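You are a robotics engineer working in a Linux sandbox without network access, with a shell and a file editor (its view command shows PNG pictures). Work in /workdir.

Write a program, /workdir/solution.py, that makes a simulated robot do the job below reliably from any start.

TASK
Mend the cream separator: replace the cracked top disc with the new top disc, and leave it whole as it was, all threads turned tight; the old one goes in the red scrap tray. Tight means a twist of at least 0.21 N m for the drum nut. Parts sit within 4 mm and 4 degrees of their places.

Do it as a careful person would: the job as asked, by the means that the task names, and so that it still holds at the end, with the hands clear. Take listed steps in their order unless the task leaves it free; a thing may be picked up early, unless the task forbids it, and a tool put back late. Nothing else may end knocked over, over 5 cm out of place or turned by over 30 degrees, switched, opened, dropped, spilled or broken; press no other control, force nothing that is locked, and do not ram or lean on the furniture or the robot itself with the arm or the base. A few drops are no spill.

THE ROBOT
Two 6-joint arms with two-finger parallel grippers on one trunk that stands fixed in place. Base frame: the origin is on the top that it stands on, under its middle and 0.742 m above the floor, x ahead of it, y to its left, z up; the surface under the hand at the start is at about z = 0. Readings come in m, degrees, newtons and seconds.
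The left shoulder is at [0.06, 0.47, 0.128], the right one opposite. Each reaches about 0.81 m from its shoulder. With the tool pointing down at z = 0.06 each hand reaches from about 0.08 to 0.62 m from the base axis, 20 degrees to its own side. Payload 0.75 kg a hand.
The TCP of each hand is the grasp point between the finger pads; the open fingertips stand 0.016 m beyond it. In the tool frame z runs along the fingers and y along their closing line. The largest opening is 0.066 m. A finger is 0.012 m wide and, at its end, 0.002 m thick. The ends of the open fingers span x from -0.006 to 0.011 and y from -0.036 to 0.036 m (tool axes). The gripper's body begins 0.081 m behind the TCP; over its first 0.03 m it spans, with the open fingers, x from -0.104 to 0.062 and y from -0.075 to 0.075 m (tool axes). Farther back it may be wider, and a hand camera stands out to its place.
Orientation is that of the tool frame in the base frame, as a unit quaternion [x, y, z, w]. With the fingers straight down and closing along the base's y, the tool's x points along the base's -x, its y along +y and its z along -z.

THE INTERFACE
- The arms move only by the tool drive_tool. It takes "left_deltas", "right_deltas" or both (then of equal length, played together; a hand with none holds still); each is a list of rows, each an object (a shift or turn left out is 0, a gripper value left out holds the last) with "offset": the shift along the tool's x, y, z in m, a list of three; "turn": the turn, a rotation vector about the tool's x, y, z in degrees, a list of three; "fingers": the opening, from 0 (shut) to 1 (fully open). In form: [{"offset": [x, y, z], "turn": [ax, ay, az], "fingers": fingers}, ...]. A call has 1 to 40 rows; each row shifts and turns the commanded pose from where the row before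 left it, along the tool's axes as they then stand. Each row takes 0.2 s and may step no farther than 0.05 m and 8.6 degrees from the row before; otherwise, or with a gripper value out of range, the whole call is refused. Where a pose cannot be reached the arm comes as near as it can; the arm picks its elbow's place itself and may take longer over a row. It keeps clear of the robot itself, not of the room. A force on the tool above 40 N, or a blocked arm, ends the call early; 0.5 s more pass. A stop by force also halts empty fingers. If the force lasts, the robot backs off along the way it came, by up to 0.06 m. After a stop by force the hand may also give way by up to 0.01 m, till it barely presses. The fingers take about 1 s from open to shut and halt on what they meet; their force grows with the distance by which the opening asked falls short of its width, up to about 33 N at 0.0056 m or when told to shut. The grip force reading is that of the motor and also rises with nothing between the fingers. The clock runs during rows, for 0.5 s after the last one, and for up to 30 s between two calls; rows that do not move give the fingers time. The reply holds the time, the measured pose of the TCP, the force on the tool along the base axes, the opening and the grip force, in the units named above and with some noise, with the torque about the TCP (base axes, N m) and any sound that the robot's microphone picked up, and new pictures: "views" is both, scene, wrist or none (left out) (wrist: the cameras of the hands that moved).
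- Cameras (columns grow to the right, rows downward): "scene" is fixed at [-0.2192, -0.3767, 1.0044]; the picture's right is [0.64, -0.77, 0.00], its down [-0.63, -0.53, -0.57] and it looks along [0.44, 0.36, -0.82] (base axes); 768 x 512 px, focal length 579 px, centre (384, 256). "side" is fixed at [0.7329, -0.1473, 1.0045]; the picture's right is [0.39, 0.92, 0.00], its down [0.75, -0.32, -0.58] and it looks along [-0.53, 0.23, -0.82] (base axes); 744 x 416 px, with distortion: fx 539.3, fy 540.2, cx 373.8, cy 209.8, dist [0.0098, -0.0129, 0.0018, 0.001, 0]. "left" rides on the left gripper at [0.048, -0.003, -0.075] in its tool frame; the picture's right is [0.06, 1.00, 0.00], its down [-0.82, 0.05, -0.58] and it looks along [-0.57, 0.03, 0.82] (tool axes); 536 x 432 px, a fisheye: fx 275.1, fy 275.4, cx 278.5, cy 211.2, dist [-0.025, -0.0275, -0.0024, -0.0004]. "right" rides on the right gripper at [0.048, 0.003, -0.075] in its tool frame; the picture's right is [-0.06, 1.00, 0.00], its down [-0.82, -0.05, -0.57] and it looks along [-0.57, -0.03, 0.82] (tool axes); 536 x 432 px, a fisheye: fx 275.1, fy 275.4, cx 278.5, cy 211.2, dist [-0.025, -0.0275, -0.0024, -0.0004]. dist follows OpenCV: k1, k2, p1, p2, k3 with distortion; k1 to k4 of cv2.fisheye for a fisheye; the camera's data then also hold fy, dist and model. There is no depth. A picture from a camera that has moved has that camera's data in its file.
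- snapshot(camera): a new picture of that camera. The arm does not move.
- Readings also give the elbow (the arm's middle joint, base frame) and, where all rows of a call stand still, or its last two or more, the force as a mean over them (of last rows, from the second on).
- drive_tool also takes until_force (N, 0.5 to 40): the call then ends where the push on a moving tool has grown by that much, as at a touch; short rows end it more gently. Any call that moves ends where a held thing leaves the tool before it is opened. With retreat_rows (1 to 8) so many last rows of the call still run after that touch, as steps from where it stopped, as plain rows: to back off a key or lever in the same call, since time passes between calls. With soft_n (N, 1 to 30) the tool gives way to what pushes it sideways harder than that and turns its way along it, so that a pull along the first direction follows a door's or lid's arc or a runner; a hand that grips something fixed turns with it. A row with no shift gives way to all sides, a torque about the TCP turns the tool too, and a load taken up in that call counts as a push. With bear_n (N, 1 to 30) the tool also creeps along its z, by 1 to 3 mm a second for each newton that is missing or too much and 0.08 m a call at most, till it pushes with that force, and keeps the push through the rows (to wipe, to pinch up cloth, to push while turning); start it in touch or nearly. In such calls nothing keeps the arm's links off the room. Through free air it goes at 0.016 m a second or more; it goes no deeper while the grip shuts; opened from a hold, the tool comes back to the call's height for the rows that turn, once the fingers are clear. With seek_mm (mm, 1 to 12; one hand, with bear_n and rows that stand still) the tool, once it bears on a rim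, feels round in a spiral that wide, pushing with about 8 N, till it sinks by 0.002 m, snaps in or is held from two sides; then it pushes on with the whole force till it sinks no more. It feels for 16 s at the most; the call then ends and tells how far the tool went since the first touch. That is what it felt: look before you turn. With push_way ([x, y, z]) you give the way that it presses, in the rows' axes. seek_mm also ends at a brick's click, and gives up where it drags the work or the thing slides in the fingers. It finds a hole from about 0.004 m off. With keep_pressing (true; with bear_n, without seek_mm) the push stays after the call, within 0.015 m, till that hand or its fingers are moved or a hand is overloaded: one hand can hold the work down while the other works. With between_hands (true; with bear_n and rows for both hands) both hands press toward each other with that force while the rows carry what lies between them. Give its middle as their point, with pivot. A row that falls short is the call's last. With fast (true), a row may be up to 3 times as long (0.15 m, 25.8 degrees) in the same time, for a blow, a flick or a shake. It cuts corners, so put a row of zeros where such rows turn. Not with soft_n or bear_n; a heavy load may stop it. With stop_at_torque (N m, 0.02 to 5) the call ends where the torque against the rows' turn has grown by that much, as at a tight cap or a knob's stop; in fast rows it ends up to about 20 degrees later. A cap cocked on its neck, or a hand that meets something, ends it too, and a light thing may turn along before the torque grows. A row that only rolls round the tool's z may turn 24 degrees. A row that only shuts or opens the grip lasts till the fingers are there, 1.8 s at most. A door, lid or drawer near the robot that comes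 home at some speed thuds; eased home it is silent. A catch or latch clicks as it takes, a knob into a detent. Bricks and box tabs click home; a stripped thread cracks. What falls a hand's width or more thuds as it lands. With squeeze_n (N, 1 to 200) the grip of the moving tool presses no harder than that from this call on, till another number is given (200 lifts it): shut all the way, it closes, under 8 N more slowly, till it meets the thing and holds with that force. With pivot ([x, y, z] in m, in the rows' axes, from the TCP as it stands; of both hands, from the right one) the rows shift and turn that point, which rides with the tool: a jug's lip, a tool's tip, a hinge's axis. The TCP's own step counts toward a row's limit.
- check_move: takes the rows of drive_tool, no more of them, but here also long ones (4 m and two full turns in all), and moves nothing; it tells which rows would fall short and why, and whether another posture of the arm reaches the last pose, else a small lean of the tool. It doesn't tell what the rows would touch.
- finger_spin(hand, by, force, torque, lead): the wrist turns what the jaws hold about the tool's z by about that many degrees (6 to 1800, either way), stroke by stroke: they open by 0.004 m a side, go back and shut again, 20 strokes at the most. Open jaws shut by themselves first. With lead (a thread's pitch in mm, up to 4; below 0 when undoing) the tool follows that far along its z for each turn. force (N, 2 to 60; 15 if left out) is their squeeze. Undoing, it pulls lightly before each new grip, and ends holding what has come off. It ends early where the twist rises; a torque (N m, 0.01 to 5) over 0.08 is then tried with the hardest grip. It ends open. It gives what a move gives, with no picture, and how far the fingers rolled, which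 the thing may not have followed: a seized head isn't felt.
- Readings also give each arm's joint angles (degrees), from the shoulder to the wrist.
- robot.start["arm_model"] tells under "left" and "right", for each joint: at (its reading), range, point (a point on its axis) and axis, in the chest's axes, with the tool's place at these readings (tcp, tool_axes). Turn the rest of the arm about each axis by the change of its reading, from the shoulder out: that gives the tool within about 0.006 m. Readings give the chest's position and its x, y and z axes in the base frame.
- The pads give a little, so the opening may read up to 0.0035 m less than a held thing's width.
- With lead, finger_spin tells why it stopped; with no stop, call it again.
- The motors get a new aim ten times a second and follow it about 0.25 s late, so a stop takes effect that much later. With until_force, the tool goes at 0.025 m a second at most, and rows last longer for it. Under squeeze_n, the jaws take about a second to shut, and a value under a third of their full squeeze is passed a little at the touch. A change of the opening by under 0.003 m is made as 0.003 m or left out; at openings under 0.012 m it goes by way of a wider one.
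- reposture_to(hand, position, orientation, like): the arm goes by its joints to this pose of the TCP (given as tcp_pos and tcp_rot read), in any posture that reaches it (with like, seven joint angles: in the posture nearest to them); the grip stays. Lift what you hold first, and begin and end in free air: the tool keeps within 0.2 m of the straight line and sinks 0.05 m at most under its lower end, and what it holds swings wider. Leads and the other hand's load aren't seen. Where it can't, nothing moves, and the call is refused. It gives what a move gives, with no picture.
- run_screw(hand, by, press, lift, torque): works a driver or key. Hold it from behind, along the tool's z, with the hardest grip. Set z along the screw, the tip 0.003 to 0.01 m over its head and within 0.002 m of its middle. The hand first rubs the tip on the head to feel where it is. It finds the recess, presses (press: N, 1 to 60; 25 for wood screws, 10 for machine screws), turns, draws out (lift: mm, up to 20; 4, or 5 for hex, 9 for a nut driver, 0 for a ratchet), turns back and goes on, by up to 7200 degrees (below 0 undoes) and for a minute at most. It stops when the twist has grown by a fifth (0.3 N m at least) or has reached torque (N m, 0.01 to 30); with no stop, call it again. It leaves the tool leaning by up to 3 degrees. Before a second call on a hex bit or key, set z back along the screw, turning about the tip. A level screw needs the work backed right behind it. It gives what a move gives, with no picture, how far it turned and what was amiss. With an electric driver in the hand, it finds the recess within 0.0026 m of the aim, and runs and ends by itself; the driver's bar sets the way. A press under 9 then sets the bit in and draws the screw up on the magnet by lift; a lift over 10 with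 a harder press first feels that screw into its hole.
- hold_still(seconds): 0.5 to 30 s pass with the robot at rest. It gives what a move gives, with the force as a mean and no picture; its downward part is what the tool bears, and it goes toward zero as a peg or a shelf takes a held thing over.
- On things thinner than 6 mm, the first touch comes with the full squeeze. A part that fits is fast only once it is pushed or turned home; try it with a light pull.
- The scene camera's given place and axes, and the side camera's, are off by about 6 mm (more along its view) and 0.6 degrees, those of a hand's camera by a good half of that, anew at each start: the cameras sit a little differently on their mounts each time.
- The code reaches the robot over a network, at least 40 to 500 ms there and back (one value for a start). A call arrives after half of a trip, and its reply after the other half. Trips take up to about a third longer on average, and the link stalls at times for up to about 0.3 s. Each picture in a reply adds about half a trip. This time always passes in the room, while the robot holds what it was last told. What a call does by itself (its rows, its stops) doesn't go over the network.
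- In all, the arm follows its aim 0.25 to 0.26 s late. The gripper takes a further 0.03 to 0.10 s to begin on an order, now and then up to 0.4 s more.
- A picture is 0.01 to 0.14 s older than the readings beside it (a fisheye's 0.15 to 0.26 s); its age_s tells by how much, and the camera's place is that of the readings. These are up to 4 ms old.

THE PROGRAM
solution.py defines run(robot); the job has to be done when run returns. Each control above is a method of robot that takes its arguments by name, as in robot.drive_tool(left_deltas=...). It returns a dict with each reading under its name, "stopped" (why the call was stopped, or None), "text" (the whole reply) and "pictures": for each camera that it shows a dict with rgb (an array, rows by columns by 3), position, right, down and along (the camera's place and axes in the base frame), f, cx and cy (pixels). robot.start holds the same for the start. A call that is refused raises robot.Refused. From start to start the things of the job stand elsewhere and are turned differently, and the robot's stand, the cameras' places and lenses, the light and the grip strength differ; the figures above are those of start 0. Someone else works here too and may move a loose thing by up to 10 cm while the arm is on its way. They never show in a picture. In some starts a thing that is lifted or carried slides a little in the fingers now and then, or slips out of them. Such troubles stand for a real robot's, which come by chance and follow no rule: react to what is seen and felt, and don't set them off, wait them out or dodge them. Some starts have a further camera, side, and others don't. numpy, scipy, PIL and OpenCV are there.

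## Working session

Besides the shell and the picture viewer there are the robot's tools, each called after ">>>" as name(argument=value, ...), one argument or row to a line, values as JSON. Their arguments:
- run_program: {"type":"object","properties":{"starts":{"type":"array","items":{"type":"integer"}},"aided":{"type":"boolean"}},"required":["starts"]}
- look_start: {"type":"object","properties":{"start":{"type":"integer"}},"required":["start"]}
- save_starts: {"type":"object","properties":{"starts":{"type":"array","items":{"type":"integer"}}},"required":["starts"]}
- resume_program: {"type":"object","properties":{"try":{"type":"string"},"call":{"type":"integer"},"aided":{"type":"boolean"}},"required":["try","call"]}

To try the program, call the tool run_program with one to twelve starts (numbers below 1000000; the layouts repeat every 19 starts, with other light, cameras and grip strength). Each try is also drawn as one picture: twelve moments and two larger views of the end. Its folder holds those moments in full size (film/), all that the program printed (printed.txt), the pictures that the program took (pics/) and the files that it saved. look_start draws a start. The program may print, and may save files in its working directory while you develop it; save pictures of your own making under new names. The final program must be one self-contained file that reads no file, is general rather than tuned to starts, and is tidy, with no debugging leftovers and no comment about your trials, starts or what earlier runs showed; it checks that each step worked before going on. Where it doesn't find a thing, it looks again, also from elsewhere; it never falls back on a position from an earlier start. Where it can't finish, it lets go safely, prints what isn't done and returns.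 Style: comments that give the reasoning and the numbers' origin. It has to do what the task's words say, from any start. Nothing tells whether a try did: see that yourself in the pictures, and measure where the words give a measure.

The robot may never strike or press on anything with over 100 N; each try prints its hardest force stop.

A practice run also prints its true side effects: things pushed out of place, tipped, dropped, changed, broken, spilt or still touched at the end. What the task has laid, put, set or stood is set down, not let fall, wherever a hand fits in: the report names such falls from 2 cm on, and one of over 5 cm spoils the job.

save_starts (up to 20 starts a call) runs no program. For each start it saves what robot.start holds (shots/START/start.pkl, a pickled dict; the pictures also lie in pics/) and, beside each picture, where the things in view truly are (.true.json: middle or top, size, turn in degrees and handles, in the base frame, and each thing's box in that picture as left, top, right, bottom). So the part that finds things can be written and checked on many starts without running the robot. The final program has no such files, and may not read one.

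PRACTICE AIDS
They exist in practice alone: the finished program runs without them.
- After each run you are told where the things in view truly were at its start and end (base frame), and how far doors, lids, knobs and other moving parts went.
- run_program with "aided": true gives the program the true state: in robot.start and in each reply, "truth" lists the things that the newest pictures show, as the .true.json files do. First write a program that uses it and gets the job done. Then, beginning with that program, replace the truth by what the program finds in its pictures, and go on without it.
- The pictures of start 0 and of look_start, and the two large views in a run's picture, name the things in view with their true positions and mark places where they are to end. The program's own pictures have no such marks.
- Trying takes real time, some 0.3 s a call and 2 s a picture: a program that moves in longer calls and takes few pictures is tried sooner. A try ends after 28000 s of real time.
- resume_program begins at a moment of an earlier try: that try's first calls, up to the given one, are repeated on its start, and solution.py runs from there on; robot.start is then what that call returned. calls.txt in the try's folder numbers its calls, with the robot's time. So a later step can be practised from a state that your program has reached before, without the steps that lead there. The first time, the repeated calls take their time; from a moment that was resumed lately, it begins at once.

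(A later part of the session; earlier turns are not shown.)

```bash
cd /workdir; cat src/e_scene.py src/f_plan.py
```

```text
# ------------------------------------------------------------------ finding things

BOARD_TOP = 12 * MM
TRAY_FLOOR = 4 * MM
BOARD_HALF = np.array([0.16, 0.38])
# Each part's seat on the base: its height in mm and its heading in degrees.
SEATS = {"old disc": (90, 0), "hood": (90, 0), "nut": (132, 0), "blue spout": (70, 110), "yellow spout": (103, -110), "bowl": (143, 0)}
THREAD = 10.5 * MM              # how far the nut rises before it is free
ALL_ROUND = turns(3)
PIPE_CONTRAST = 0.35            # a pipe in view gives 0.6 to 1, other things seldom over 0.25
TILE = 0.08
TILES = np.array([(x, y, BOARD_TOP) for x in np.arange(0.1, 0.55, TILE) for y in np.arange(-0.44, 0.45, TILE)])
# The ways in which a fallen part may lean or lie, about 15 degrees apart.
ASKEW = [pose(turn=tilt * DEG * turn[:3, 0]) for tilt in (*range(0, 121, 15), 180)
         for turn in turns(int(15 / max(np.sin(tilt * DEG), 0.04)))]


class Scene:
    """The arms, the cameras and the parts, and the ways of looking at them."""

    def __init__(self, robot):
        self.robot, self.belief = robot, Belief()
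        self.arms = {side: Arm(robot, self.belief, side) for side in ("left", "right")}
        self.fixed = {name: Frame(self.belief, camera_pose(picture), spread(6, 9, 0.6, 0.6))
                      for name, picture in robot.start["pictures"].items() if name not in self.arms}
        self.parts = {name: Part(self.belief, name, body, PIPES.get(name, ())) for name, body in SHAPES.items()}
        self.base, self.board, self.tray = (self.parts[name] for name in ("base", "board", "tray"))
        self.seats = {}
        for name, (height, heading) in SEATS.items():
            self.seats[name] = Frame(self.belief, pose(height * MM * UP, heading * DEG * UP), spread(0, 0, 0, 0.7), self.base)
            self.parts[name].reset(np.eye(4), spread(0.7, 0.2, 0.1, 0), self.seats[name])
        self.seats["new disc"] = self.seats["old disc"]
        self.spouts = [self.parts["blue spout"], self.parts["yellow spout"]]

    def family(self, frame):
        return [part for part in self.belief.parts if part.rides_on(frame)]

    def bodies(self, frame):
        return [part.body for part in self.family(frame)]

    def loose(self):
        """The things that stand on the table by themselves, as far as they have been found."""
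        return [part for part in self.belief.parts if part.parent is None and part is not self.board and part.found()]

    def stands(self, part):
        """Whether a loose part stands on its foot, if only aslant over the board's edge."""
        return tilt_of(part.pose()) < 22 * DEG and part.pose()[2, 3] < BOARD_TOP + 15 * MM

    def jostle(self):
        """Admits that a touch may have pushed the separator, and the spouts on it within their play."""
        self.base.loosen(spread(0.6, 0, 0, 0))
        for spout in self.spouts:
            if spout.rides_on(self.base):
                spout.loosen(spread(0.7, 0, 0, 1.5))

    # -- pictures

    def fixed_views(self):
        views = [View(self.robot.snapshot(camera=name)["pictures"][name], camera) for name, camera in self.fixed.items()]
        for view in views:
            for ball in np.vstack([arm.bulk() for arm in self.arms.values()]):
                radius = view.focal[0] * ball[3] / np.linalg.norm(ball[:3] - view.camera.pose()[:3, 3])
                cv2.circle(view.open, np.int32(view.pixels(ball[:3])), int(radius), 0, -1)
        return views

    def hand_view(self, arm, masked=True):
        picture = self.robot.snapshot(camera=arm.side)["pictures"][arm.side]
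        arm.register(camera_pose(picture) @ inverse(arm.mount))
        view = View(picture, arm.camera)
        height, width = view.open.shape
        rows, columns = np.mgrid[:height, :width]
        view.open[np.hypot(columns - view.centre[0], rows - view.centre[1]) > 1.01 * view.focal[0]] = 0    # the lens's rim
        for sign, border in ((1, width), (-1, 0)) if masked else ():
            corners = (FINGER_SHADOW + [0, arm.opening / 2, 0]) * [1, sign, 1]
            line = view.pixels(carry(arm.pose(), np.concatenate(np.linspace(corners[:-1], corners[1:], 4, axis=1))))
            cv2.fillPoly(view.open, [np.int32(np.vstack([line, (border, line[-1, 1]), (border, height), (line[0, 0], height)]))], 0)
        return view

    def calibrate(self, arm):
        """Finds the hand's camera from how it sees the fingers."""
        fingers = Part(self.belief, "fingers", [Wire((np.array(edge) + [0, arm.opening / 2 / MM, 0]) * [1, sign, 1], 1, False)
                                                for edge in FINGER_EDGES for sign in (1, -1)])
        fingers.reset(np.eye(4), spread(0.15, 0.15, 0, 0), arm)
        self.see(self.hand_view(arm, masked=False), [fingers])
        self.belief.parts.remove(fingers)

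    def see(self, view, parts, least=0.5):
        """Corrects the belief by this view, if at least that share of the parts' edges shows."""
        fit = Fit(view, parts).search()
        seen = fit.shown.sum() > 10 and fit.match() > least
        fit.accept() if seen else fit.reject()
        return seen

    def follow(self, view, part, doubts, only=None, least=0.45):
        """Sees a part with all that rides on it, allowing for ever more movement until it fits.
        A fit that needs more freedom has to be clearly better than the one before. The pipes are
        left out: among so many edges they count too little to be sure of, yet would fix the heading.
        Returns whether it fits, or None where too little of it is in sight."""
        saved, best = self.belief.save(), (-np.inf, 0, None)
        for doubt in doubts:
            self.belief.restore(saved)
            part.loosen(doubt)
            fit = Fit(view, only or self.bodies(part)).search()
            fit.accept()
            if fit.shown.sum() > 10 and fit.score > best[0] + 2:
                best = fit.score, fit.match(), self.belief.save()
            if best[1] > max(least, 0.65) or fit.shown.sum() <= 10:
                break
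        self.belief.restore(best[2] if best[1] > least else saved)
        return best[2] and bool(best[1] > least)

    def pipe_contrast(self, view, spout):
        """For each of the turns ALL_ROUND, how much more the pipe's strip in the picture has the
        spout's colour than the strips 12 degrees to either side."""
        axis = carry(spout.pipe.shapes[0].place, np.outer(np.linspace(12, 48, 5) * MM, UP))
        points = np.vstack([carry(spout.pose() @ turn, axis) for turn in ALL_ROUND])
        seen = view.clear(points, [part.body for part in self.belief.parts])
        share = np.where(seen, view.tinted(view.pixels(points), *TINTS[spout.name]), np.nan).reshape(len(ALL_ROUND), -1)
        return np.nan_to_num(share - np.fmax(np.roll(share, 4, 0), np.roll(share, -4, 0))).mean(1)

    def see_pipes(self, view):
        """A spout's ring fits however it is turned, so its heading is found from its pipe alone:
        by its edges where it is believed to be, or else by its colour and then by its edges."""
        for spout in self.spouts:
            if self.follow(view, spout, [0, spread(0, 0, 0, 5)], [spout.pipe], least=0.7):
                continue
            saved, contrast = self.belief.save(), self.pipe_contrast(view, spout)
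            if contrast.max() > PIPE_CONTRAST:
                turn = ALL_ROUND[contrast.argmax()]
                spout.hand_to(spout.parent, turn)
                if not self.follow(view, spout, [spread(0, 0, 0, 5)], [spout.pipe], least=0.6):
                    self.belief.restore(saved)
                elif abs(heading_of(turn)) > 15 * DEG:
                    raise Mishap(f"the {spout.name} points another way")

    def orient(self, views):
        """Turns the separator so that the pipes on it lie where their colours show. Returns whether they do."""
        contrasts = [self.pipe_contrast(view, spout) for view in views for spout in self.spouts if spout.rides_on(self.base)]
        if contrasts:
            self.base.hand_to(None, ALL_ROUND[np.argmax(sum(contrasts))])
        return not contrasts or np.max(sum(contrasts)) > PIPE_CONTRAST

    def see_board(self):
        """The separator stands in the middle of its board."""
        self.board.reset(pose(-BOARD_TOP * UP), spread(10, 0, 0, 3), self.base)
        self.board.hand_to(None)
        for view in self.fixed_views():
            self.see(view, [self.board], least=0.3)

    # -- searching

    def backdrop(self, view, part):
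        """The edges of all else that has been found, as they would show without this part."""
        here, part.local = part.local, pose(-9 * UP)
        outline = Outline(view, [other.body for other in self.belief.parts if other.found() or other is part])
        part.local = here
        return outline

    def scan(self, view, part, tiles, stances, reach):
        """Slides the part's outline over the table in each stance, and returns the best poses that
        lie apart. Edges that belong to other things don't count."""
        edges, known = view.edge_map(3), self.backdrop(view, part)
        taken = np.zeros(edges.shape, np.uint8)
        for pixel, way in zip(known.pixels[known.open], known.bins[known.open]):
            cv2.circle(taken[way], np.int32(pixel), 4, 1, -1)
        edges = np.where(taken, np.minimum(edges, 0), edges)
        steps = np.arange(-reach, reach + MM, 5 * MM)
        shifts = np.array([(x, y, 0) for x in steps for y in steps])
        found, part.parent = [], None
        for tile in tiles:
            for stance in stances:
                part.local = pose(tile) @ stance
                outline = Outline(view, self.bodies(part))
                some = slice(None, None, len(outline.points) // 300 + 1)
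                pixels = view.pixels(outline.points[some] + shifts[:, None])
                weights = outline.weights[some] / (outline.weights[some].sum() + 20)
                scores = view.read(edges, pixels, outline.bins[some]) @ weights
                found.append((scores.max(), pose(shifts[scores.argmax()]) @ part.local))
        best = []
        for _, T in sorted(found, key=lambda item: -item[0])[:200]:
            if all(np.linalg.norm((T - other)[:3, 2:] * [0.04, 1]) > 0.02 for other in best):
                best.append(T)
        return best

    def overhang(self, T):
        """How far a place lies beyond the board's edge; negative on the board."""
        return np.max(np.abs(carry(inverse(self.board.pose()), T[:3, 3])[:2]) - BOARD_HALF)

    def footing(self, part, T):
        """For a part that stands about there: its pose, the doubt of that, and the frame that both are given in."""
        if self.tray.found() and COVER[part.name][0, 3] < 40 * MM and np.linalg.norm(T[:2, 3] - self.tray.pose()[:2, 3]) < 45 * MM:
            return lifted(inverse(self.tray.pose()) @ T, TRAY_FLOOR), spread(15, 0.3, 0.1, 6), self.tray
        if part is self.base or self.overhang(T) < -10 * MM:
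            return T, spread(15, 0.3, 0.1, 6), None
        return raised(T, -BOARD_TOP / 2), spread(15, 5, 9, 6), None      # on the table, or aslant over the board's edge

    def plausible(self, view, part):
        """No part stands inside another or in the leaflet. A spout's edges have its colour (a quarter
        of them or more), and the tray is red: its hue is below 20 degrees, that of the wood above."""
        T = part.pose()
        if part is self.base:
            return True
        if carry(inverse(self.board.pose()), T[:3, 3])[0] > BOARD_HALF[0] or self.stands(part) and any(
                np.linalg.norm(T[:2, 3] - other.pose()[:2, 3]) < 0.8 * (COVER[part.name][0, 3] + COVER[other.name][0, 3])
                for other in self.loose() if not part.rides_on(other)):
            return False
        if part in self.spouts:
            outline = Outline(view, [part.body])
            return np.nansum(view.tinted(outline.pixels, *TINTS[part.name])) > 0.15 * outline.open.sum()
        inside = view.pixels(carry(T, [(x, y, 0.02) for x in (-0.04, 0, 0.04) for y in (-0.035, 0, 0.035)]))
        hue, saturation, _ = view.read(cv2.cvtColor(view.rgb, cv2.COLOR_RGB2HSV).transpose(2, 0, 1), inside, slice(None))
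        return part is not self.tray or np.mean(((hue <= 10) | (hue > 170)) & (saturation > 90)) > 0.6

    def borrowed(self, view, part):
        """Round things are easily seen in each other's edges. This is the share of the part's edges that the
        other things would show without it, too: up to 0.76 where it sits on them, 0.84 and more for a phantom."""
        own, rest = Outline(view, self.bodies(part)), self.backdrop(view, part)
        same = (np.linalg.norm(own.pixels[:, None] - rest.pixels, axis=2) < 3) & (np.abs(own.normals @ rest.normals.T) > 0.9)
        return np.average(same.any(1), weights=own.weights * own.open + 1e-9)

    def standing(self, view, part, within=np.inf):
        """The likeliest upright poses of a part by one view, up to that far from where it was.
        Each comes with its doubt and the frame that both are given in."""
        last, seat, found = part.pose(), self.seats.get(part.name), []
        tiles = TILES[np.linalg.norm(TILES[:, :2] - last[:2, 3], axis=1) < within + 0.7 * TILE]
        for T in self.scan(view, part, tiles, turns(15)[:12] if part is self.tray else [pose(turn=heading_of(last) * UP)], TILE / 2):
            part.reset(*self.footing(part, T))
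            if len(found) < 5 and self.plausible(view, part):
                found.append(self.footing(part, T))
        if part is self.tray:                   # it is nearly square, so it may fit crosswise too
            found = [(self.scan(view, part, [T[:3, 3]], turns(5)[:36], 5 * MM)[0], *rest) for T, *rest in found]
            found += [(T @ turns(90)[1], *rest) for T, *rest in found]
        # A lost part may have fallen on its seat, true or askew. Only a hand's camera tells that for sure.
        if seat and view.fisheye and within == np.inf:
            T = pose(THREAD * UP * (part.name == "nut"), heading_of(inverse(seat.pose()) @ last) * UP)
            found += [(T, spread(1.5, 1, 0.5, 6), seat), (raised(T, 8 * MM), spread(6, 6, 8, 6), seat)]
        return found

    def lying(self, view, part):
        """The same for a part that has tumbled off the separator. It may lean on that or lie on
        its shoulder, so it may be nearer to the camera than the scan over the board has it."""
        radius, middle = COVER[part.name][0, 3], COVER[part.name][:, 2].max() / 2 * UP
        stances = [pose(middle * abs(T[2, 2]) + radius * np.sin(tilt_of(T)) * UP) @ T @ pose(-middle) for T in ASKEW]
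        tiles, found = TILES[np.linalg.norm(TILES[:, :2] - self.base.pose()[:2, 3], axis=1) < 0.25], []
        for T in self.scan(view, part, tiles, stances, TILE / 2)[:8]:
            nearer = np.r_[0.05 * (carry(inverse(T), view.camera.pose()[:3, 3]) - middle), 0, 0, 0]
            found.append((T, spread(6, 6, 8, 8, middle) + np.outer(nearer, nearer), None))
        return found

    def find(self, part, views, candidates):
        """Searches each view for the part, and takes the pose that all the views together bear out best.
        The wide parts have so many edges that they score 19 and more, where a phantom gets up to 12."""
        saved, best = self.belief.save(), (15 * (part.name in HANDLING and HANDLING[part.name].radius > 0), None)
        for view in views:
            for candidate in candidates(view, part):
                self.belief.restore(saved)
                part.reset(*candidate)
                score = self.witness(part, [view] + [other for other in views if other is not view])
                if score > best[0] and self.plausible(view, part) and self.borrowed(view, part) < 0.82:
                    best = score, self.belief.save()
            self.belief.restore(saved)
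        self.belief.restore(best[1] or saved)
        return best[1] is not None

    def witness(self, part, views):
        """Fits a part that was just found in the first view to all views, and adds up how well that goes.
        True places show 72 % of their edges or more, the best of false ones about 64 %. A rim seen
        edge-on fits any straight line, so half of the edges have to show in every direction, too."""
        score = 0
        for view in views:
            fit = Fit(view, self.bodies(part)).search()
            sure = fit.match() > 0.66 and fit.weakest > 0.5 and fit.framed > 0.3
            if fit.shown.sum() > 12 and (sure if view is views[0] else fit.match() > 0.5):
                fit.accept()
                score += fit.score
            else:
                fit.reject()
                if view is views[0] or view.fisheye and fit.shown.sum() > 60:
                    return 0
        return score if part is not self.base or self.orient(views) else 0

    def missing(self, part, views):
        """Whether some view ought to show the part about where it is believed to be, and none does."""
        saved, matches = self.belief.save(), []
        for view in views:
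            part.loosen(spread(4, 0, 0, 0))         # fixed cameras and hands never quite agree
            fit = Fit(view, self.bodies(part)).search()
            matches += [fit.match()] * bool(fit.shown.sum() > 15)
            self.belief.restore(saved)
        return bool(matches) and max(matches) < 0.55

    def moved(self):
        """Checks with the fixed cameras that the loose things stand where they did. Returns those that don't."""
        views, moved = self.fixed_views(), []
        for part in self.loose():
            before = part.pose()[:3, 3]
            if self.missing(part, views) and self.find(part, views, partial(self.standing, within=0.12)):
                moved += [part] * bool(np.linalg.norm(part.pose()[:3, 3] - before) > 15 * MM)
        for view in views:
            self.see_pipes(view)
        return moved


# ------------------------------------------------------------------ planning

HEADROOM = 20 * MM      # kept over the separator on the way; the hand strays by about half of that
# The robot's own trunk and the feet of its arms, as cylinders like those of the parts.
FIXTURES = np.array([(0, 0, 1, 0.05), (0.06, 0.47, 0.15, 0.11), (0.06, -0.47, 0.15, 0.11)])
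Plan = namedtuple("Plan", "cost arm grip goal")


class Planner:
    """Chooses the arm, the grip and the spot, by trying them all against reach and clearance."""

    def __init__(self, scene):
        self.scene = scene
        self.failures = []      # the tool poses at which something went wrong

    def obstacles(self, *left_out):
        """Cylinders for all that stands on the table, but for these frames and what rides on them."""
        parts = [part for loose in self.scene.loose() for part in self.scene.family(loose)
                 if not any(part.rides_on(frame) for frame in left_out)]
        return np.vstack([FIXTURES] + [np.c_[carry(part.pose(), COVER[part.name][:, :3]), COVER[part.name][:, 3]]
                                       for part in parts])

    def ceiling(self, *left_out):
        """The height at which fingertips or a part's foot pass over everything."""
        return self.obstacles(*left_out)[len(FIXTURES):, 2].max(initial=0) + HEADROOM

    def gap(self, T, balls, cylinders, any_height=False):
        """For each pose, the room between balls that ride on it and the cylinders or the leaflet, which stands along
        the board's far edge and leans back by a quarter of its height. Only the fingers' ends may near the board."""
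        centres = np.einsum("...ij,bj->...bi", T[..., :3, :3], balls[:, :3]) + T[..., None, :3, 3]
        x, _, z = np.moveaxis(carry(inverse(self.scene.board.pose()), centres), -1, 0)
        room = np.minimum(BOARD_HALF[0] + 5 * MM + 0.25 * z - x, z - BOARD_TOP + (any_height | (balls[:, 3] < 15 * MM)))
        for x, y, top, radius in cylinders:
            aside = np.hypot(centres[..., 0] - x, centres[..., 1] - y) - radius
            above = 0 if any_height else np.maximum(centres[..., 2] - top, 0)
            room = np.minimum(room, np.where(above > 0, np.hypot(np.maximum(aside, 0), above), aside))
        return np.min(room - balls[:, 3], -1)

    def grips(self, part):
        """Tool poses in the part's frame, with their costs. A hand may lean about its closing
        line, to reach farther or to right a fallen part. The nut has to lie on the axis that the wrist
        rolls about. A spout is best taken beside its pipe, where the hand's camera sees how that points."""
        how, grips, costs = HANDLING[part.name], [], []
        pad = pose(-PAD * [part.name != "nut", 1, 1])
        piped = part in self.scene.spouts
        for bearing in range(30, 331, 15) if piped else range(0, 360, 15):
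            wall = pose(turn=bearing * DEG * UP) @ pose((how.radius * MM, 0, how.height * MM), (0, how.slope * DEG, 0))
            for heading in (90, -90) if how.radius else (90,):
                for lean in range(-49, 50, 7):
                    grips.append(wall @ pose(turn=heading * DEG * UP) @ pose(turn=(0, (180 + lean) * DEG, 0)) @ pad)
                    costs.append(((lean - how.lean) / 14) ** 2 + piped * min(bearing * np.sign(heading) % 360 - 30, 45) / 5)
        return np.array(grips), np.array(costs)

    def effort(self, arm, part, places, grips, cylinders):
        """The cost of holding the part by each grip at each place, down there and up at the ceiling.
        A hand isn't held again within 4 cm and 20 degrees of where it has failed twice."""
        tools = places[:, None] @ grips
        rise = np.maximum(self.ceiling(part) - places[:, None, 2, 3], 0)
        cost = arm.strain(tools) + arm.strain(lifted(tools, tools[..., 2, 3] + rise))
        cost += crowding(2.0 - sum((np.linalg.norm((tools - T)[..., :2, 3], axis=-1) < 0.04)
                                   & (np.linalg.norm((tools - T)[..., :3, :3], axis=(-1, -2)) < 0.5) for T in self.failures), 2)
        able = np.isfinite(cost)
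        cost[able] += crowding(self.gap(tools[able], arm.balls(HANDLING[part.name].opening * MM), cylinders), 20 * MM)
        return cost

    def spots(self, part):
        """Free places on the board for the part, in the board's frame, with their costs. The
        big parts come off first and go to the far ends, which leaves room for the others."""
        radius = COVER[part.name][0, 3]
        board, edge = self.scene.board.pose(), BOARD_HALF - max(0.7 * radius + 26 * MM, 50 * MM)
        spots = np.array([pose((x, y, BOARD_TOP)) for x in np.linspace(-edge[0], edge[0], 11)
                          for y in np.linspace(-edge[1], edge[1], 33)])
        spots = (spots[:, None] @ turns(30 if part in self.scene.spouts else 60)).reshape(-1, 4, 4)
        costs = crowding(self.gap(board @ spots, COVER[part.name], self.obstacles(part), any_height=True) - 12 * MM, 30 * MM)
        costs -= np.abs(spots[:, 1, 3]) * 5 * (radius > 0.05)
        return spots[np.isfinite(costs)], costs[np.isfinite(costs)]

    def goals(self, part, onto):
        """The poses, in that frame, in which the part may be set down on the board, the tray or a seat."""
        if onto is self.scene.board:
            return self.spots(part)
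        goals = turns(360 if part in self.scene.spouts else 15)
        if onto is self.scene.tray:
            return lifted(goals, TRAY_FLOOR), np.zeros(len(goals))
        return goals, 2.5 * (goals[:, 0, 0] < 0.99) * (part.name in ("bowl", "hood"))         # best turned as it was

    def around(self, part, frame):
        """What a hand has to keep clear of at that frame. On the separator and in the tray the grips fit as they are."""
        return self.obstacles(part, *[home for home in (self.scene.base, self.scene.tray) if frame.rides_on(home)])

    def plan(self, part, onto, holder=None):
        """The best arm, grip and goal for bringing the part onto that frame, or None."""
        goals, goal_costs = self.goals(part, onto)
        places, start, best = onto.pose() @ goals, part.pose(), Plan(np.inf, None, None, None)
        for arm in [holder] if holder else self.scene.arms.values():
            if holder:
                grips, costs = inverse(part.local)[None], np.zeros(1)
            else:
                grips, costs = self.grips(part)
                costs += self.effort(arm, part, start[None], grips, self.around(part, part))[0]
            if part.name == "nut" and (part.rides_on(self.scene.base) or onto.rides_on(self.scene.base)):
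                costs[grips[:, 2, 2] > -np.cos(6 * DEG)] = np.inf               # no lean on the thread
            some = np.argsort(costs)[:min(np.isfinite(costs).sum(), 60000 // (len(goals) + 1))]
            if len(some) and len(goals):
                total = self.effort(arm, part, places, grips[some], self.around(part, onto)) + costs[some] + goal_costs[:, None]
                total += 0.3 * np.square(arm.roll(places[:, None] @ grips[some]) - arm.roll(start @ grips[some]))
                goal, grip = np.unravel_index(np.argmin(total), total.shape)
                if total[goal, grip] < best.cost:
                    best = Plan(total[goal, grip], arm, grips[some[grip]], goals[goal])
        return best if best.arm else None
```

```bash
cd /workdir; sed -n 1,240p src/g_job.py
```

```text
# ------------------------------------------------------------------ the job

# The parts in the order in which they go to their places.
ORDER = ("old disc", "new disc", "hood", "nut", "blue spout", "yellow spout", "bowl")
PITCH = 1.75 * MM               # of the nut's right-hand thread
STROKE = 300 * DEG              # of the wrist, within its stops
# Twists in N m. The reading holds 0.04 of the wrist's friction and 0.03 of noise, so 0.31 is enough for the
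# 0.21 asked for. A hard grip slides round the nut at 0.42 or more, so there is mostly room for a reserve.
SNUG, ENOUGH, TIGHT = 0.25, 0.31, 0.38


def holding(part, onto, goal, height=0.0):
    """The tool pose that puts the held part that high above a goal in the given frame."""
    return onto.pose() @ raised(goal, height) @ inverse(part.local)


class Job:
    def __init__(self, robot):
        self.scene = Scene(robot)
        self.planner = Planner(self.scene)
        self.parts, self.base, self.nut = self.scene.parts, self.scene.base, self.scene.parts["nut"]
        self.homes = {**self.scene.seats, "old disc": self.scene.tray}
        self.settings = Counter()       # how often each part has been set down where it is to end
        self.tightened = False

    # -- getting about

    def travel(self, arm, target):
        """Goes up to where everything is cleared, and over to above a tool pose."""
        ceiling = self.planner.ceiling(arm)

        def above(T):
            lowest = carry(T, TIP)[2]
            if arm.held:        # a tilted part's rim hangs low, and by half as much again while it is righted
                held = T @ arm.held.local
                lowest = held[2, 3] - 1.5 * COVER[arm.held.name][0, 3] * np.sin(tilt_of(held))
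            return raised(T, max(ceiling - lowest, 0))

        start = above(arm.pose())
        if start[2, 3] > arm.pose()[2, 3] + 5 * MM:
            arm.settle(raised(start, 4 * MM), within=8 * MM, height=8 * MM)
        if not arm.move(above(target)):
            raise Mishap(f"the {arm.side} hand was stopped on its way")

    def go_home(self, arm):
        """Takes the hand up in front of its shoulder, out of the other's way and out of the pictures."""
        if not arm.at_home():
            self.travel(arm, arm.home)

    def look(self, arm, aim=None):
        """Sees what the hand holds, and the thing that it aims at."""
        scene, view = self.scene, self.scene.hand_view(arm)
        if arm.held:
            grip = carry(inverse(arm.held.local), PAD)
            if not (scene.follow(view, arm.held, [spread(0.3, 0.3, 0.7, 0.4, grip), spread(3, 3, 6, 4, grip)])
                    or scene.follow(view, arm.held, [spread(5, 5, 15, 10, grip)], least=0.6)):
                raise Mishap(f"the {arm.held.name} doesn't show in the hand")
        if aim is scene.board:
            for part in scene.loose():
                scene.follow(view, part, [spread(0.3, 0, 0, 0)])
        elif aim:
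            self.sight(arm, view, aim)
        scene.see_pipes(view)
        return view

    def sight(self, arm, view, aim):
        """Sees the aim together with what it rests on. The separator is too heavy to have gone far,
        so where that doesn't fit, it is the arm or a part on top that is misjudged."""
        whole = aim
        while whole.parent:
            whole = whole.parent
        doubts = [spread(side, 0, 0, side / 2 * (whole is not self.base)) for side in (0.3, 6, 15)]
        if self.scene.follow(view, whole, doubts) is not False:
            return
        if whole is self.base:
            arm.loosen(arm.prior)
            if aim in self.parts.values() and aim is not whole:
                aim.loosen(spread(3, 3, 4, 0))
        else:
            whole.forget()
        raise Mishap(f"the {whole.name} doesn't show where it was")

    def align(self, arm, aim, target, within, height):
        """Looks and corrects until the fingertips, or the foot of the held part, are that near their
        place. The target is a function, since every look changes where things are believed to be."""
        for _ in range(6):
            point = TIP if arm.held is None else arm.held.local[:3, 3]
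            arm.settle(target(), within - 0.2 * MM, height - 0.2 * MM, point)
            self.look(arm, aim)
            if arm.near(target(), within, height, point):
                return
        if not arm.near(target(), 2 * within, 2 * height, point):
            raise Mishap(f"the {arm.side} hand doesn't get to its place")

    # -- picking up and setting down

    def reach(self, arm, part, grip):
        """Brings the open fingers round the part, along its axis from 12 mm over its top."""
        over = raised(grip, COVER[part.name][:, 2].max() - carry(grip, TIP)[2] + 12 * MM)
        arm.fingers(HANDLING[part.name].opening * MM)
        self.travel(arm, part.pose() @ over)
        self.look(arm, part)
        if arm.pose()[2, 3] > (part.pose() @ over)[2, 3] + 0.055:
            arm.move(raised(part.pose() @ over, 0.04))
            self.look(arm, part)
        self.align(arm, part, lambda: part.pose() @ over, 3 * MM, 5 * MM)
        if arm.lower(part.pose() @ raised(grip, 1 * MM), part.pose()[:3, 2]) > 3 * MM:
            raise Mishap(f"the fingers are held up above the {part.name}")
        self.align(arm, part, lambda: part.pose() @ grip, 1.5 * MM, 2.5 * MM)

    def shut(self, arm, part):
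        arm.fingers(0)
        if arm.opening < 0.7 * MM:              # half of what the thinnest wall reads
            part.forget()
            raise Mishap(f"the fingers have missed the {part.name}")
        if abs(arm.opening / MM - HANDLING[part.name].width) > 3:
            raise Mishap(f"the grip on the {part.name} reads {arm.opening / MM:.1f} mm")

    def take_up(self, arm, part):
        """From now on the part rides in the hand."""
        part.hand_to(arm)
        part.loosen(spread(1, 1, 3, 2, carry(inverse(part.local), PAD)))
        arm.held = part

    def lift(self, arm, part, home):
        """Draws the part straight up: off the separator along its axis, with a look while there is little play."""
        if home.rides_on(self.base):
            seat = inverse(self.base.pose()) @ part.pose()
            for rise in (10 * MM, HANDLING[part.name].entry * MM + 5 * MM):
                arm.move(holding(part, self.base, seat, rise), step=8 * MM)
                self.scene.jostle()
                self.look(arm, self.base)
        else:
            arm.move(raised(arm.pose(), 30 * MM), step=8 * MM)
            self.look(arm)

    def pick(self, arm, part, grip):
        self.reach(arm, part, grip)
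        self.shut(arm, part)
        home = part.parent or self.scene.board
        self.take_up(arm, part)
        self.lift(arm, part, home)

    def bring(self, arm, part, onto, goal):
        """Carries the part to just above where it has little play, and lines it up there."""
        tool = partial(holding, part, onto, goal)
        self.travel(arm, tool())
        self.look(arm, onto)
        if onto.rides_on(self.base):
            entry = HANDLING[part.name].entry * MM
            self.align(arm, onto, partial(tool, arm.pose()[2, 3] - tool()[2, 3]), 1.5 * MM, 8 * MM)
            arm.lower(tool(entry + 2 * MM))
            self.align(arm, onto, partial(tool, entry + 3 * MM), 1 * MM, 5 * MM)
        else:
            if self.scene.moved():
                raise Mishap("things have been moved on the way")
            arm.move(tool(30 * MM))
            self.align(arm, onto, partial(tool, 15 * MM), 4 * MM, 5 * MM)

    def put(self, arm, part, onto, goal):
        """Sets the held part down. Where it catches on the separator it is lined up anew just above,
        and then to one side after another, since the pictures may err by as much as its play."""
        self.bring(arm, part, onto, goal)
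        seated, aim = onto.rides_on(self.base), goal
        wide = seated and HANDLING[part.name].radius
        for attempt, turn in enumerate(turns(45)[[0, 0, 4, 2, 6, 1, 5, 3, 7]]):
            left = arm.lower(holding(part, onto, aim))
            self.scene.jostle()
            if wide:            # caught at one side, it tips in the fingers and lets the hand come down all the same
                self.look(arm, onto)
                left = (inverse(onto.pose()) @ part.pose())[2, 3]
            if left < (2.5 if seated else 5) * MM:
                if wide:        # each has 2 or 3 mm of play, which must not add up
                    self.align(arm, onto, partial(holding, part, onto, goal), 1.2 * MM, 3 * MM)
                    arm.lower(holding(part, onto, goal))
                return self.let_go(arm, part, onto, goal)
            print(f"The {part.name} is held up {left / MM:.0f} mm above its place.")
            if not seated:
                break
            aim = pose(turn[:3, 0] * 0.8 * MM * (attempt > 0)) @ goal
            self.align(arm, onto, partial(holding, part, onto, aim, left + 8 * MM), 0.8 * MM, 5 * MM)
        raise Mishap(f"the {part.name} doesn't go down")

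    def let_go(self, arm, part, onto, goal):
        """Opens the fingers, draws them off and looks how the part has come to stand."""
        arm.held = None
        arm.fingers(arm.wide)
        part.hand_to(onto)
        part.reset(levelled(part.local, goal[2, 3]), spread(1.5, 0.3, 0.2, 1), onto)
        if onto is self.scene.board:
            part.hand_to(None)
        self.settings[part] += onto is self.homes[part.name]
        self.travel(arm, arm.pose())
        # What has gone down round the spindle can't be elsewhere, even if, white on bright steel, it hardly shows.
        captive = onto.rides_on(self.base) and not HANDLING[part.name].radius
        if not (self.scene.follow(self.look(arm, part), part, [0, spread(3, 3, 4, 0)]) or captive):
            part.forget()
            raise Mishap(f"the {part.name} doesn't show where it was set down")
        if self.in_place(part):         # its seat now holds it, whatever dim pictures may suggest later
            part.reset(levelled(part.local, goal[2, 3]), spread(0.7, 0.2, 0.1, 0.7), onto)

    def fetch(self, part, onto):
        """Sees to it that a hand holds the part so that it can go onto that frame, and returns the plan
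        for that. Where no grip serves both ends, the part is put down at another spot first."""
        if not isinstance(part.parent, Arm):
            plan = self.planner.plan(part, onto) or self.planner.plan(part, self.scene.board)
            if plan is None:
                self.make_room(part)
                raise Mishap(f"no hand could get at the {part.name}")
            self.pick(plan.arm, part, plan.grip)
        plan = self.planner.plan(part, onto, part.parent)
        if plan is None:
            self.park(part.parent)
            raise Mishap(f"the {part.name} needs another grip")
        return plan

    def make_room(self, part):
        """Puts aside the nearest of the separator's other parts that leaves no room for a finger."""
        def gap(other):
            return np.linalg.norm(other.pose()[:2, 3] - part.pose()[:2, 3]) - COVER[other.name][0, 3] - COVER[part.name][0, 3]

        others = [other for other in self.scene.loose() if other.name in HANDLING and other is not part]
        for other in sorted(others, key=gap):
            if gap(other) < 40 * MM and self.planner.plan(other, self.scene.board):
                return self.transfer(other, self.scene.board)

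    def park(self, arm):
        plan = self.planner.plan(arm.held, self.scene.board, arm)
        if plan is None:
            raise Mishap(f"there is no room for the {arm.held.name}")
        self.put(arm, arm.held, self.scene.board, plan.goal)

    def transfer(self, part, onto):
        plan = self.fetch(part, onto)
        self.put(plan.arm, part, onto, plan.goal)

    # -- the nut
```

```bash
cd /workdir; sed -n 241,480p src/g_job.py; cat dev/wrap.py
```

```text
    def rolled(self, arm, place, roll):
        """The tool pose that holds the nut at that place with the wrist rolled to that angle."""
        return arm.poses(carry(place, (HANDLING["nut"].height * MM + PAD[2]) * UP), -place[:3, 2], roll)

    def grip_nut(self, arm, roll):
        """Takes the nut on its thread anew, with the wrist wound to that angle."""
        if np.linalg.norm(arm.pose()[:3, 3] - self.nut.pose()[:3, 3]) > 0.03:
            self.reach(arm, self.nut, inverse(self.nut.pose()) @ self.rolled(arm, self.nut.pose(), roll))
        else:
            arm.fingers(HANDLING["nut"].opening * MM)
            arm.spin(roll - arm.roll(arm.reading))
            self.align(arm, self.nut, lambda: self.rolled(arm, self.nut.pose(), roll), 1.5 * MM, 3 * MM)
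        self.shut(arm, self.nut)

    def stroke(self, arm, angle, step, **stops):
        """Turns the nut, clockwise for a positive angle. Returns whether the whole stroke ran."""
        before = arm.roll(arm.reading)
        ran = arm.spin(angle, PITCH, step * DEG, **stops)
        self.nut.local = raised(self.nut.local, -PITCH * (arm.roll(arm.reading) - before) / (2 * np.pi))
        self.nut.loosen(spread(0, 1, 0, 0))
        self.scene.jostle()
        self.look(arm, self.nut)
        return ran

    def nut_height(self):
        return (inverse(self.scene.seats["nut"].pose()) @ self.nut.pose())[2, 3]

    def on_thread(self):
        return self.nut.rides_on(self.base) and np.linalg.norm(self.nut.local[:2, 3]) < 4 * MM

    def leave_on_thread(self, arm):
        """From now on the nut rides on the spindle, and no more in the hand."""
        arm.held = None
        self.nut.reset(pose(self.nut_height() * UP), spread(0.3, 1, 0.1, 0), self.scene.seats["nut"])

    def nut_arm(self):
        plan = self.planner.plan(self.nut, self.scene.board)
        if plan is None:
            raise Mishap("no hand can turn the nut")
        return plan.arm

    def unscrew(self):
        """Ends with the nut in a hand. It takes 8 or 9 strokes, the first slow while the nut breaks loose."""
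        arm, self.tightened = self.nut_arm(), False
        for stroke in range(14):
            self.grip_nut(arm, STROKE / 2)
            self.stroke(arm, -STROKE, 20 if stroke else 8)
            if self.nut_height() > THREAD - 2 * MM and self.comes_off(arm):
                return self.travel(arm, arm.pose())
        raise Mishap("the nut doesn't come off")

    def comes_off(self, arm):
        """Pulls lightly and looks whether the nut has followed the hand."""
        low = arm.pose()
        self.take_up(arm, self.nut)
        self.nut.loosen(spread(0, 2, 0, 0))
        for _ in range(2):
            arm.move(raised(low, 9 * MM), step=3 * MM, until_force=10)
        self.look(arm, self.base)
        if self.nut_height() > THREAD + 3 * MM:
            return True
        arm.move(low, step=3 * MM)
        self.leave_on_thread(arm)
        return False

    def set_on_thread(self):
        """Sets the nut on the spindle and gives it a first stroke while it is still held true."""
        seat = self.scene.seats["nut"]
        arm = self.fetch(self.nut, seat).arm
        goal = pose(turn=heading_of(inverse(seat.pose()) @ self.rolled(arm, seat.pose(), -STROKE / 2) @ self.nut.local) * UP)
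        self.bring(arm, self.nut, seat, goal)
        arm.lower(holding(self.nut, seat, goal, THREAD - 2 * MM))
        self.look(arm, seat)
        if self.nut_height() > THREAD + 1.5 * MM:
            raise Mishap("the nut doesn't sit on the spindle")
        self.leave_on_thread(arm)
        self.stroke(arm, STROKE, 12, stop_at_torque=SNUG)
        return arm

    def tighten(self, arm):
        """Turns on in steps that add about 0.04 N m each, and returns the highest twist read at rest."""
        twist = 0
        for _ in range(16):
            if twist >= TIGHT or arm.roll(arm.reading) > ROLL_LIMIT:
                break
            arm.drive([{"turn": [0, 0, 1.5]}, {}, {}, {}])
            twist = max(twist, arm.twist)
        return twist

    def screw_down(self):
        """Runs the nut down, slowly on its last two turns. A cocked nut jams too, so the twist only counts at its seat."""
        arm, twists = self.nut_arm() if self.on_thread() else self.set_on_thread(), []
        for stroke in range(14):
            self.grip_nut(arm, -STROKE / 2)
            self.stroke(arm, STROKE, 12 if self.nut_height() > 2.5 * MM else 3, stop_at_torque=SNUG)
            if self.nut_height() < 1.5 * MM:
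                twists.append(self.tighten(arm))
                self.tightened = twists[-1] >= TIGHT or sum(twist >= ENOUGH for twist in twists) > 1
            if self.tightened:
                return
            if stroke >= 3 and self.nut_height() > THREAD - 3 * MM:
                self.unscrew()
                raise Mishap("the nut hasn't taken its thread")
        raise Mishap("the nut doesn't get tight")

    # -- keeping track

    def search(self, part):
        """Looks for a part with the fixed cameras, and then with each free hand from above the table.
        A part that isn't found standing may have fallen over."""
        scene = self.scene
        for candidates in (scene.standing, scene.lying) if part.name in HANDLING else (scene.standing,):
            if scene.find(part, scene.fixed_views(), candidates):
                return
            for arm in scene.arms.values():
                for share in () if arm.held else (1, 0.6, 0.2):
                    arm.move(arm.poses(arm.home[:3, 3] * [1.2, share, 1], -UP, 0))
                    found = scene.find(part, [scene.hand_view(arm)] + scene.fixed_views(), candidates)
                    arm.move(arm.home)
                    if found:
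                        return
        raise Mishap(f"the {part.name} isn't found")

    def retrieve(self, arm):
        """Gives up a part that has left the hand, and looks from there where it has fallen."""
        part, arm.held = arm.held, None
        part.hand_to(None)
        arm.fingers(arm.wide)
        self.travel(arm, arm.pose())
        if not self.scene.find(part, [self.scene.hand_view(arm)] + self.scene.fixed_views(), self.scene.standing):
            part.forget()

    def take_stock(self):
        """Gets the hands clear and finds out where everything is."""
        scene = self.scene
        for arm in scene.arms.values():
            if arm.has_lost():
                self.retrieve(arm)
            elif not arm.held and arm.opening < arm.wide - 3 * MM:
                arm.fingers(arm.wide)
            self.go_home(arm)
        if not self.base.found():
            self.search(self.base)
            scene.see_board()
        for part in scene.moved():
            print(f"The {part.name} has been moved.")
        for part in self.parts.values():
            if not part.found():
                self.search(part)

    def in_place(self, part):
        """Whether a part is where it is to end. The task allows 4 mm and 4 degrees, and the pictures
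        err by most of a mm and by a degree. After each new setting a little more is let pass."""
        if part.parent is not self.homes[part.name]:
            return False
        if part is self.nut:
            return self.tightened
        if part.parent is self.scene.tray:
            return self.settings[part] > 0
        turn = turn_of(part.local) if part in self.scene.spouts else np.cross(UP, part.local[:3, 2])
        slack = 0.3 * max(self.settings[part] - 1, 0)
        return np.linalg.norm(part.local[:3, 3]) / MM < 3.2 + slack and np.linalg.norm(turn) / DEG < 2.8 + slack

    def undone(self):
        """The first part that isn't in its place, and all that come after it."""
        parts = [self.parts[name] for name in ORDER]
        while parts and self.in_place(parts[0]):
            parts.pop(0)
        return parts

    # -- all of it

    def advance(self, part, *later):
        """Does the next step toward getting a part to its place. What has fallen over is stood up
        first, and what lies over the part comes off, from the top down."""
        fallen = [other for other in self.scene.loose() if not self.scene.stands(other)]
        over = [other for other in later if other.parent is not None] + fallen
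        for arm in self.scene.arms.values():
            if arm.held not in (None, part) or arm.held and over:
                return self.park(arm)
        if over:
            if over[-1] is self.nut and self.on_thread():
                self.unscrew()
            self.transfer(over[-1], self.scene.board)
        elif part is self.nut:
            self.screw_down()
        else:
            self.transfer(part, self.homes[part.name])

    def work(self):
        """The job takes twelve steps. Each is chosen from how things stand, which also mends what went wrong."""
        for arm in self.scene.arms.values():
            self.scene.calibrate(arm)
            arm.fingers(20 * MM)
            self.scene.calibrate(arm)
            arm.move(arm.home)
        failures = 0
        for _ in range(45):
            try:
                self.take_stock()
                if not self.undone():
                    return
                self.advance(*self.undone())
                failures = 0
            except Mishap as mishap:
                print(f"Looking again, since {mishap}.")
                self.planner.failures += [arm.pose() for arm in self.scene.arms.values() if not arm.at_home()]
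                failures += 1
                if failures > 5:
                    return

    def leave(self):
        """Sets down what is still held, by feel, and gets the hands clear."""
        for arm in self.scene.arms.values():
            with suppress(Mishap):
                if arm.held:
                    plan = self.planner.plan(arm.held, self.scene.board, arm)
                    if plan:
                        self.travel(arm, holding(arm.held, self.scene.board, plan.goal))
                    arm.lower(raised(arm.pose(), -arm.held.pose()[2, 3]))
            with suppress(Mishap):
                if arm.held:
                    arm.held.hand_to(None)
                arm.held = None
                arm.fingers(arm.wide)
                self.go_home(arm)


def run(robot):
    job = Job(robot)
    job.work()
    job.leave()
    undone = [part.name for part in job.undone() if not job.in_place(part)]
    print(f"Not done, as these aren't in place: {', '.join(undone)}." if undone else "The separator is mended.")


# =================================================================== development wrapper
import os, pickle, sys, time, traceback, builtins
np.set_printoptions(precision=2, suppress=True, linewidth=200)
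_NAMES={'separator board':'board','separator base':'base','cracked top disc':'old disc','new top disc':'new disc','drum hood':'hood','drum nut':'nut','skim milk spout':'blue spout','cream spout':'yellow spout','milk bowl':'bowl','red scrap tray':'tray'}
class _D: n=0; f=None; job=None; last=None; true={}; clock=0; pic=0; depth=0; drop=None; drops=0; near=None
def _log(*a): _D.f.write(' '.join(str(x) for x in a)+'\n'); _D.f.flush()
def print(*a):
    _log('>>>',*a); builtins.print('[%d]'%_D.n,*a)
class _Robot:
    def __init__(s,r): s.r=r; s.start=r.start; s.Refused=r.Refused
    def _truth(s,rep):
        for t in rep.get('truth',[]):
            if t['name'] in _NAMES and 'centre' in t: _D.true[_NAMES[t['name']]]=(t,_D.n)
    def snapshot(s,camera):
        rep=s.r.snapshot(camera=camera); _D.n+=1; s._truth(rep); pickle.dump(('snapshot',camera,rep),_D.pk); _D.pk.flush(); return rep
    def drive_tool(s,**k):
        side='left' if 'left_deltas' in k else 'right'; rows=k[side+'_deltas']
        if _DROP<0 and _D.job and _D.drops<2 and len(k)==2 and len(rows)>5 and _D.near and _D.job.scene.arms[side].held:
            a=_D.job.scene.arms[side]; T=a.pose(); b=_D.job.base.pose()[:2,3]; d0=np.linalg.norm(a.held.pose()[:2,3]-b)
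            for i,r in enumerate(rows[:-1]):
                T=T@pose(r.get('offset',(0,0,0)),np.array(r.get('turn',(0,0,0)))*DEG)
                if (np.linalg.norm((T@a.held.local)[:2,3]-b)-_D.near)*(d0-_D.near)<0:
                    _D.near=None; _D.drop=i; _D.drops+=1; break
        if _D.drop is not None and _D.job.scene.arms[side].held and len(k)==2 and 'fingers' not in rows[0]:
            if _D.drop<len(rows):
                n=_D.drop; _D.drop=None; a=_D.job.scene.arms[side]; print('DROP',a.held.name,n,'of',len(rows))
                s._drive(**{side+'_deltas':rows[:n]+[dict(rows[n],fingers=min(1,(a.opening+0.01)/0.066))],'views':'none'})
                rep=s._drive(**{side+'_deltas':[{'fingers':0},{}],'views':'none'}); return rep
            _D.drop-=len(rows)
        return s._drive(**k)
    def _drive(s,**k):
        rep=s.r.drive_tool(**k); _D.n+=1; side='left' if 'left_deltas' in k else 'right'; rows=k[side+'_deltas']; _D.clock=rep['clock']
        pickle.dump(('drive',k,rep),_D.pk); _D.pk.flush()
        d=np.sum([r.get('offset',[0,0,0]) for r in rows],0)*1000; t=np.sum([r.get('turn',[0,0,0]) for r in rows],0)
        extra=[l for l in rep['text'].split('\n') if l.strip() and not l.startswith(('clock','left_','right_','chest','right joints','left joints'))]
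        _log('    %d %.0fs'%(_D.n,rep['clock']),side[0],len(rows),'d',d.round(1),t.round(1),{a:b for a,b in k.items() if 'deltas' not in a and a!='views'} or '',rows[0].get('fingers',''),'->',(np.array(rep[side+'_tcp_pos'])*1000).round(1),'F',rep[side+'_wrist_force'],'T',rep[side+'_wrist_torque'],'op %.1f'%(rep[side+'_opening']*1000),rep[side+'_grasp_force'],'j',rep[side+'_joint angles'][-1],(rep['stopped'] or '')[:110],[e for e in extra if not e.startswith('stopped')] or '')
        return rep
def _draw(view,parts,text):
    S=1.5; im=cv2.resize(view.rgb,None,fx=S,fy=S,interpolation=cv2.INTER_CUBIC)
    m=cv2.resize(view.open,im.shape[1::-1],interpolation=cv2.INTER_NEAREST); cs,_=cv2.findContours(m,cv2.RETR_LIST,cv2.CHAIN_APPROX_SIMPLE); cv2.drawContours(im,cs,-1,(0,90,255),1)
    o=Outline(view,parts); px=o.pixels[o.open]
    if len(px):
        off,g=view.snap(px,o.normals[o.open],1.0)
        for (u,v),k in zip(px,g):
            x,y=int(round((u+.5)*S-1)),int(round((v+.5)*S-1)); im[max(y,0):y+2,max(x,0):x+2]=(0,255,0) if k>0.4 else (255,0,255)
    if view.fisheye: im=im[::-1,::-1].copy()
    cv2.putText(im,text,(3,18),0,0.6,(0,0,0),4); cv2.putText(im,text,(3,18),0,0.6,(0,255,255),1)
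    os.makedirs('ov',exist_ok=True); cv2.imwrite('ov/%04d_%s.jpg'%(_D.n,text.split()[1]),im[:,:,::-1])
def _wrap(cls,name,after=None,say=False):
    f=getattr(cls,name)
    def g(self,*a,**k):
        if say: _log('  '*_D.depth+'== %d %s'%(_D.n,name),*[getattr(x,'name',getattr(x,'side',x if isinstance(x,str) else '')) for x in a])
        r=None; _D.depth+=say
        try: r=f(self,*a,**k); return r
        finally:
            _D.depth-=say
            if after: after(self,r,*a,**k)
    setattr(cls,name,g)
def _tp(t):
    n=_NAMES[t['name']]; c=np.array(t['centre']); yaw=t['yaw']*DEG
    if 'spout' in n: c=c-0.026*np.array([np.cos(yaw),np.sin(yaw),0])
    return c,t['size'][2]
def _state(p):
    T=p.pose(); s='%s %s tilt %.1f yaw %.1f'%(p.name,(T[:3,3]/MM).round(1),np.degrees(np.arccos(min(T[2,2],1))),np.degrees(np.arctan2(T[1,0],T[0,0])))
    if p.name in _D.true and _D.true[p.name][1]>=_D.n-1:
        t=_D.true[p.name][0]; c,h=_tp(t); s+=' [err %s tilt %s yaw %s]'%(((carry(T,[0,0,h/2])-c)/MM).round(0),t['tilt'],t['yaw'])
    return s
def _afit(self,r,*a,**k): _D.last=(_D.last or [])+['%.0f/%.2f/n%.0f/z%.1f'%(self.score,self.match(),self.shown.sum(),np.linalg.norm(self.z))]
_wrap(Fit,'search',_afit)
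def _afollow(self,r,view,part,*a,**k):
    pipe=len(a)>1
    if r or any(not x.startswith('-inf') for x in _D.last or []): _log('      see','hand' if view.fisheye else 'fixed',r,' '.join(_D.last or []),'PIPE' if pipe else '',_state(part), ('rel %s %s'%((part.local[:3,3]/MM).round(1),(turn_of(part.local)/DEG).round(1)) if part.parent is not None and not isinstance(part.parent,Arm) else ''), 'seat %.1f'%(heading_of(self.seats[part.name].pose())/DEG) if pipe else '')
    _D.last=None; _D.view=view
_wrap(Scene,'follow',_afollow)
def _amiss(self,r,part,views):
    _log('      missing',r,' '.join(_D.last or []),_state(part)); _D.last=None
_wrap(Scene,'missing',_amiss)
def _afind(self,r,part,views,*a,**k):
    _log('      FIND',r,' '.join(_D.last or []),_state(part)); _D.last=None
_wrap(Scene,'find',_afind)
def _aviews(self,r,*a,**k): _D.views=r
_wrap(Scene,'fixed_views',_aviews)
def _found(s): return [p for p in s.belief.parts if p.found()]
def _asurvey(self,r,*a,**k):
    for v,n in zip(_D.views,self.fixed): _draw(v,_found(self),'%d %s'%(_D.n,n))
_wrap(Scene,'moved',_asurvey)
def _alook(self,r,arm,aim=None,*a,**k):
    _draw(_D.view,_found(self.scene),'%d %s'%(_D.n,arm.side))
    if isinstance(aim,Part) and aim.parent is not None: _log('        ',_state(aim))
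    if arm.held and aim is not None:
        d=inverse(aim.pose())@arm.held.pose(); _log('         held rel aim',(d[:3,3]/MM).round(1),(turn_of(d)/DEG).round(1))
_wrap(Job,'look',_alook)
def _anear(self,r,target,within,height,point):
    if sys._getframe(2).f_code.co_name=='align':
        _log('         miss',((carry(target,point)-carry(self.pose(),point))/MM).round(1),'%.1f deg'%(np.linalg.norm(turn_of(inverse(self.pose())@target))/DEG),r)
_wrap(Arm,'near',_anear)
_wrap(Arm,'lower',lambda self,r,*a,**k:_log('         lower left %.1f'%((r or 0)/MM)))
for _n in [n for n in vars(Job) if not n.startswith('_') and n not in ('look','rolled','nut_height','in_place','undone','on_thread') and callable(vars(Job)[n])]: _wrap(Job,_n,say=True)
_wrap(Job,'stroke',lambda self,r,arm,*a,**k:_log('         NUT %.1f'%(self.nut_height()/MM),r,'%.2f'%arm.twist))
_wrap(Job,'tighten',lambda self,r,arm,*a,**k:_log('         TWIST',r))
_wrap(Job,'take_stock',lambda self,r,*a,**k:_log('         STOCK',[p.name for p in self.undone()][:1],' | '.join('%s %s %s'%(p.name,(p.local[:3,3]/MM).round(1),(turn_of(p.local)/DEG).round(1)) for p in self.scene.family(self.base)[1:])))
_wrap(Job,'comes_off',lambda self,r,arm,*a,**k:_log('         PULL %.1f'%(self.nut_height()/MM),r))
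def _atake(self,r,arm,part):
    if _DROP<0:
        _D.job=self; _D.near=_D.dice.uniform(0.02,0.12)*(1 if HANDLING[part.name].radius else 0.7) if _D.dice.random()<-_DROP*(1 if HANDLING[part.name].radius else 0.4) and sys._getframe(3).f_code.co_name!='comes_off' else None; return
    _D.job=self; _D.drop=int(_D.dice.integers(6,30)) if _D.dice.random()<_DROP and _D.drops<3 and sys._getframe(3).f_code.co_name!='comes_off' else None; _D.drops+=_D.drop is not None
_wrap(Job,'take_up',_atake)
_wrap(Scene,'pipe_contrast',lambda self,r,view,spout:r is not None and r.max()>0.3 and _log('      PIPE TURN',spout.name,3*r.argmax(),'%.2f'%r.max()))
_run=run
def run(robot):
    _D.dice=np.random.default_rng(int(robot.start['pictures']['scene']['rgb'].sum()))
    if _D.dice.random()<_NOSIDE: robot.start['pictures'].pop('side',None); builtins.print('NO SIDE')
    _D.f=open('log.txt','w'); _D.pk=open('log.pkl','wb'); pickle.dump(('start',None,robot.start),_D.pk); t=time.time(); c=time.process_time()
    try: _run(_Robot(robot))
    except Exception:
        _log(traceback.format_exc()); builtins.print('[%d]'%_D.n,''.join(traceback.format_exc().splitlines(True)[-3:]))
    builtins.print('calls',_D.n,'clock',_D.clock,'real %.0f cpu %.0f'%(time.time()-t,time.process_time()-c))
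```

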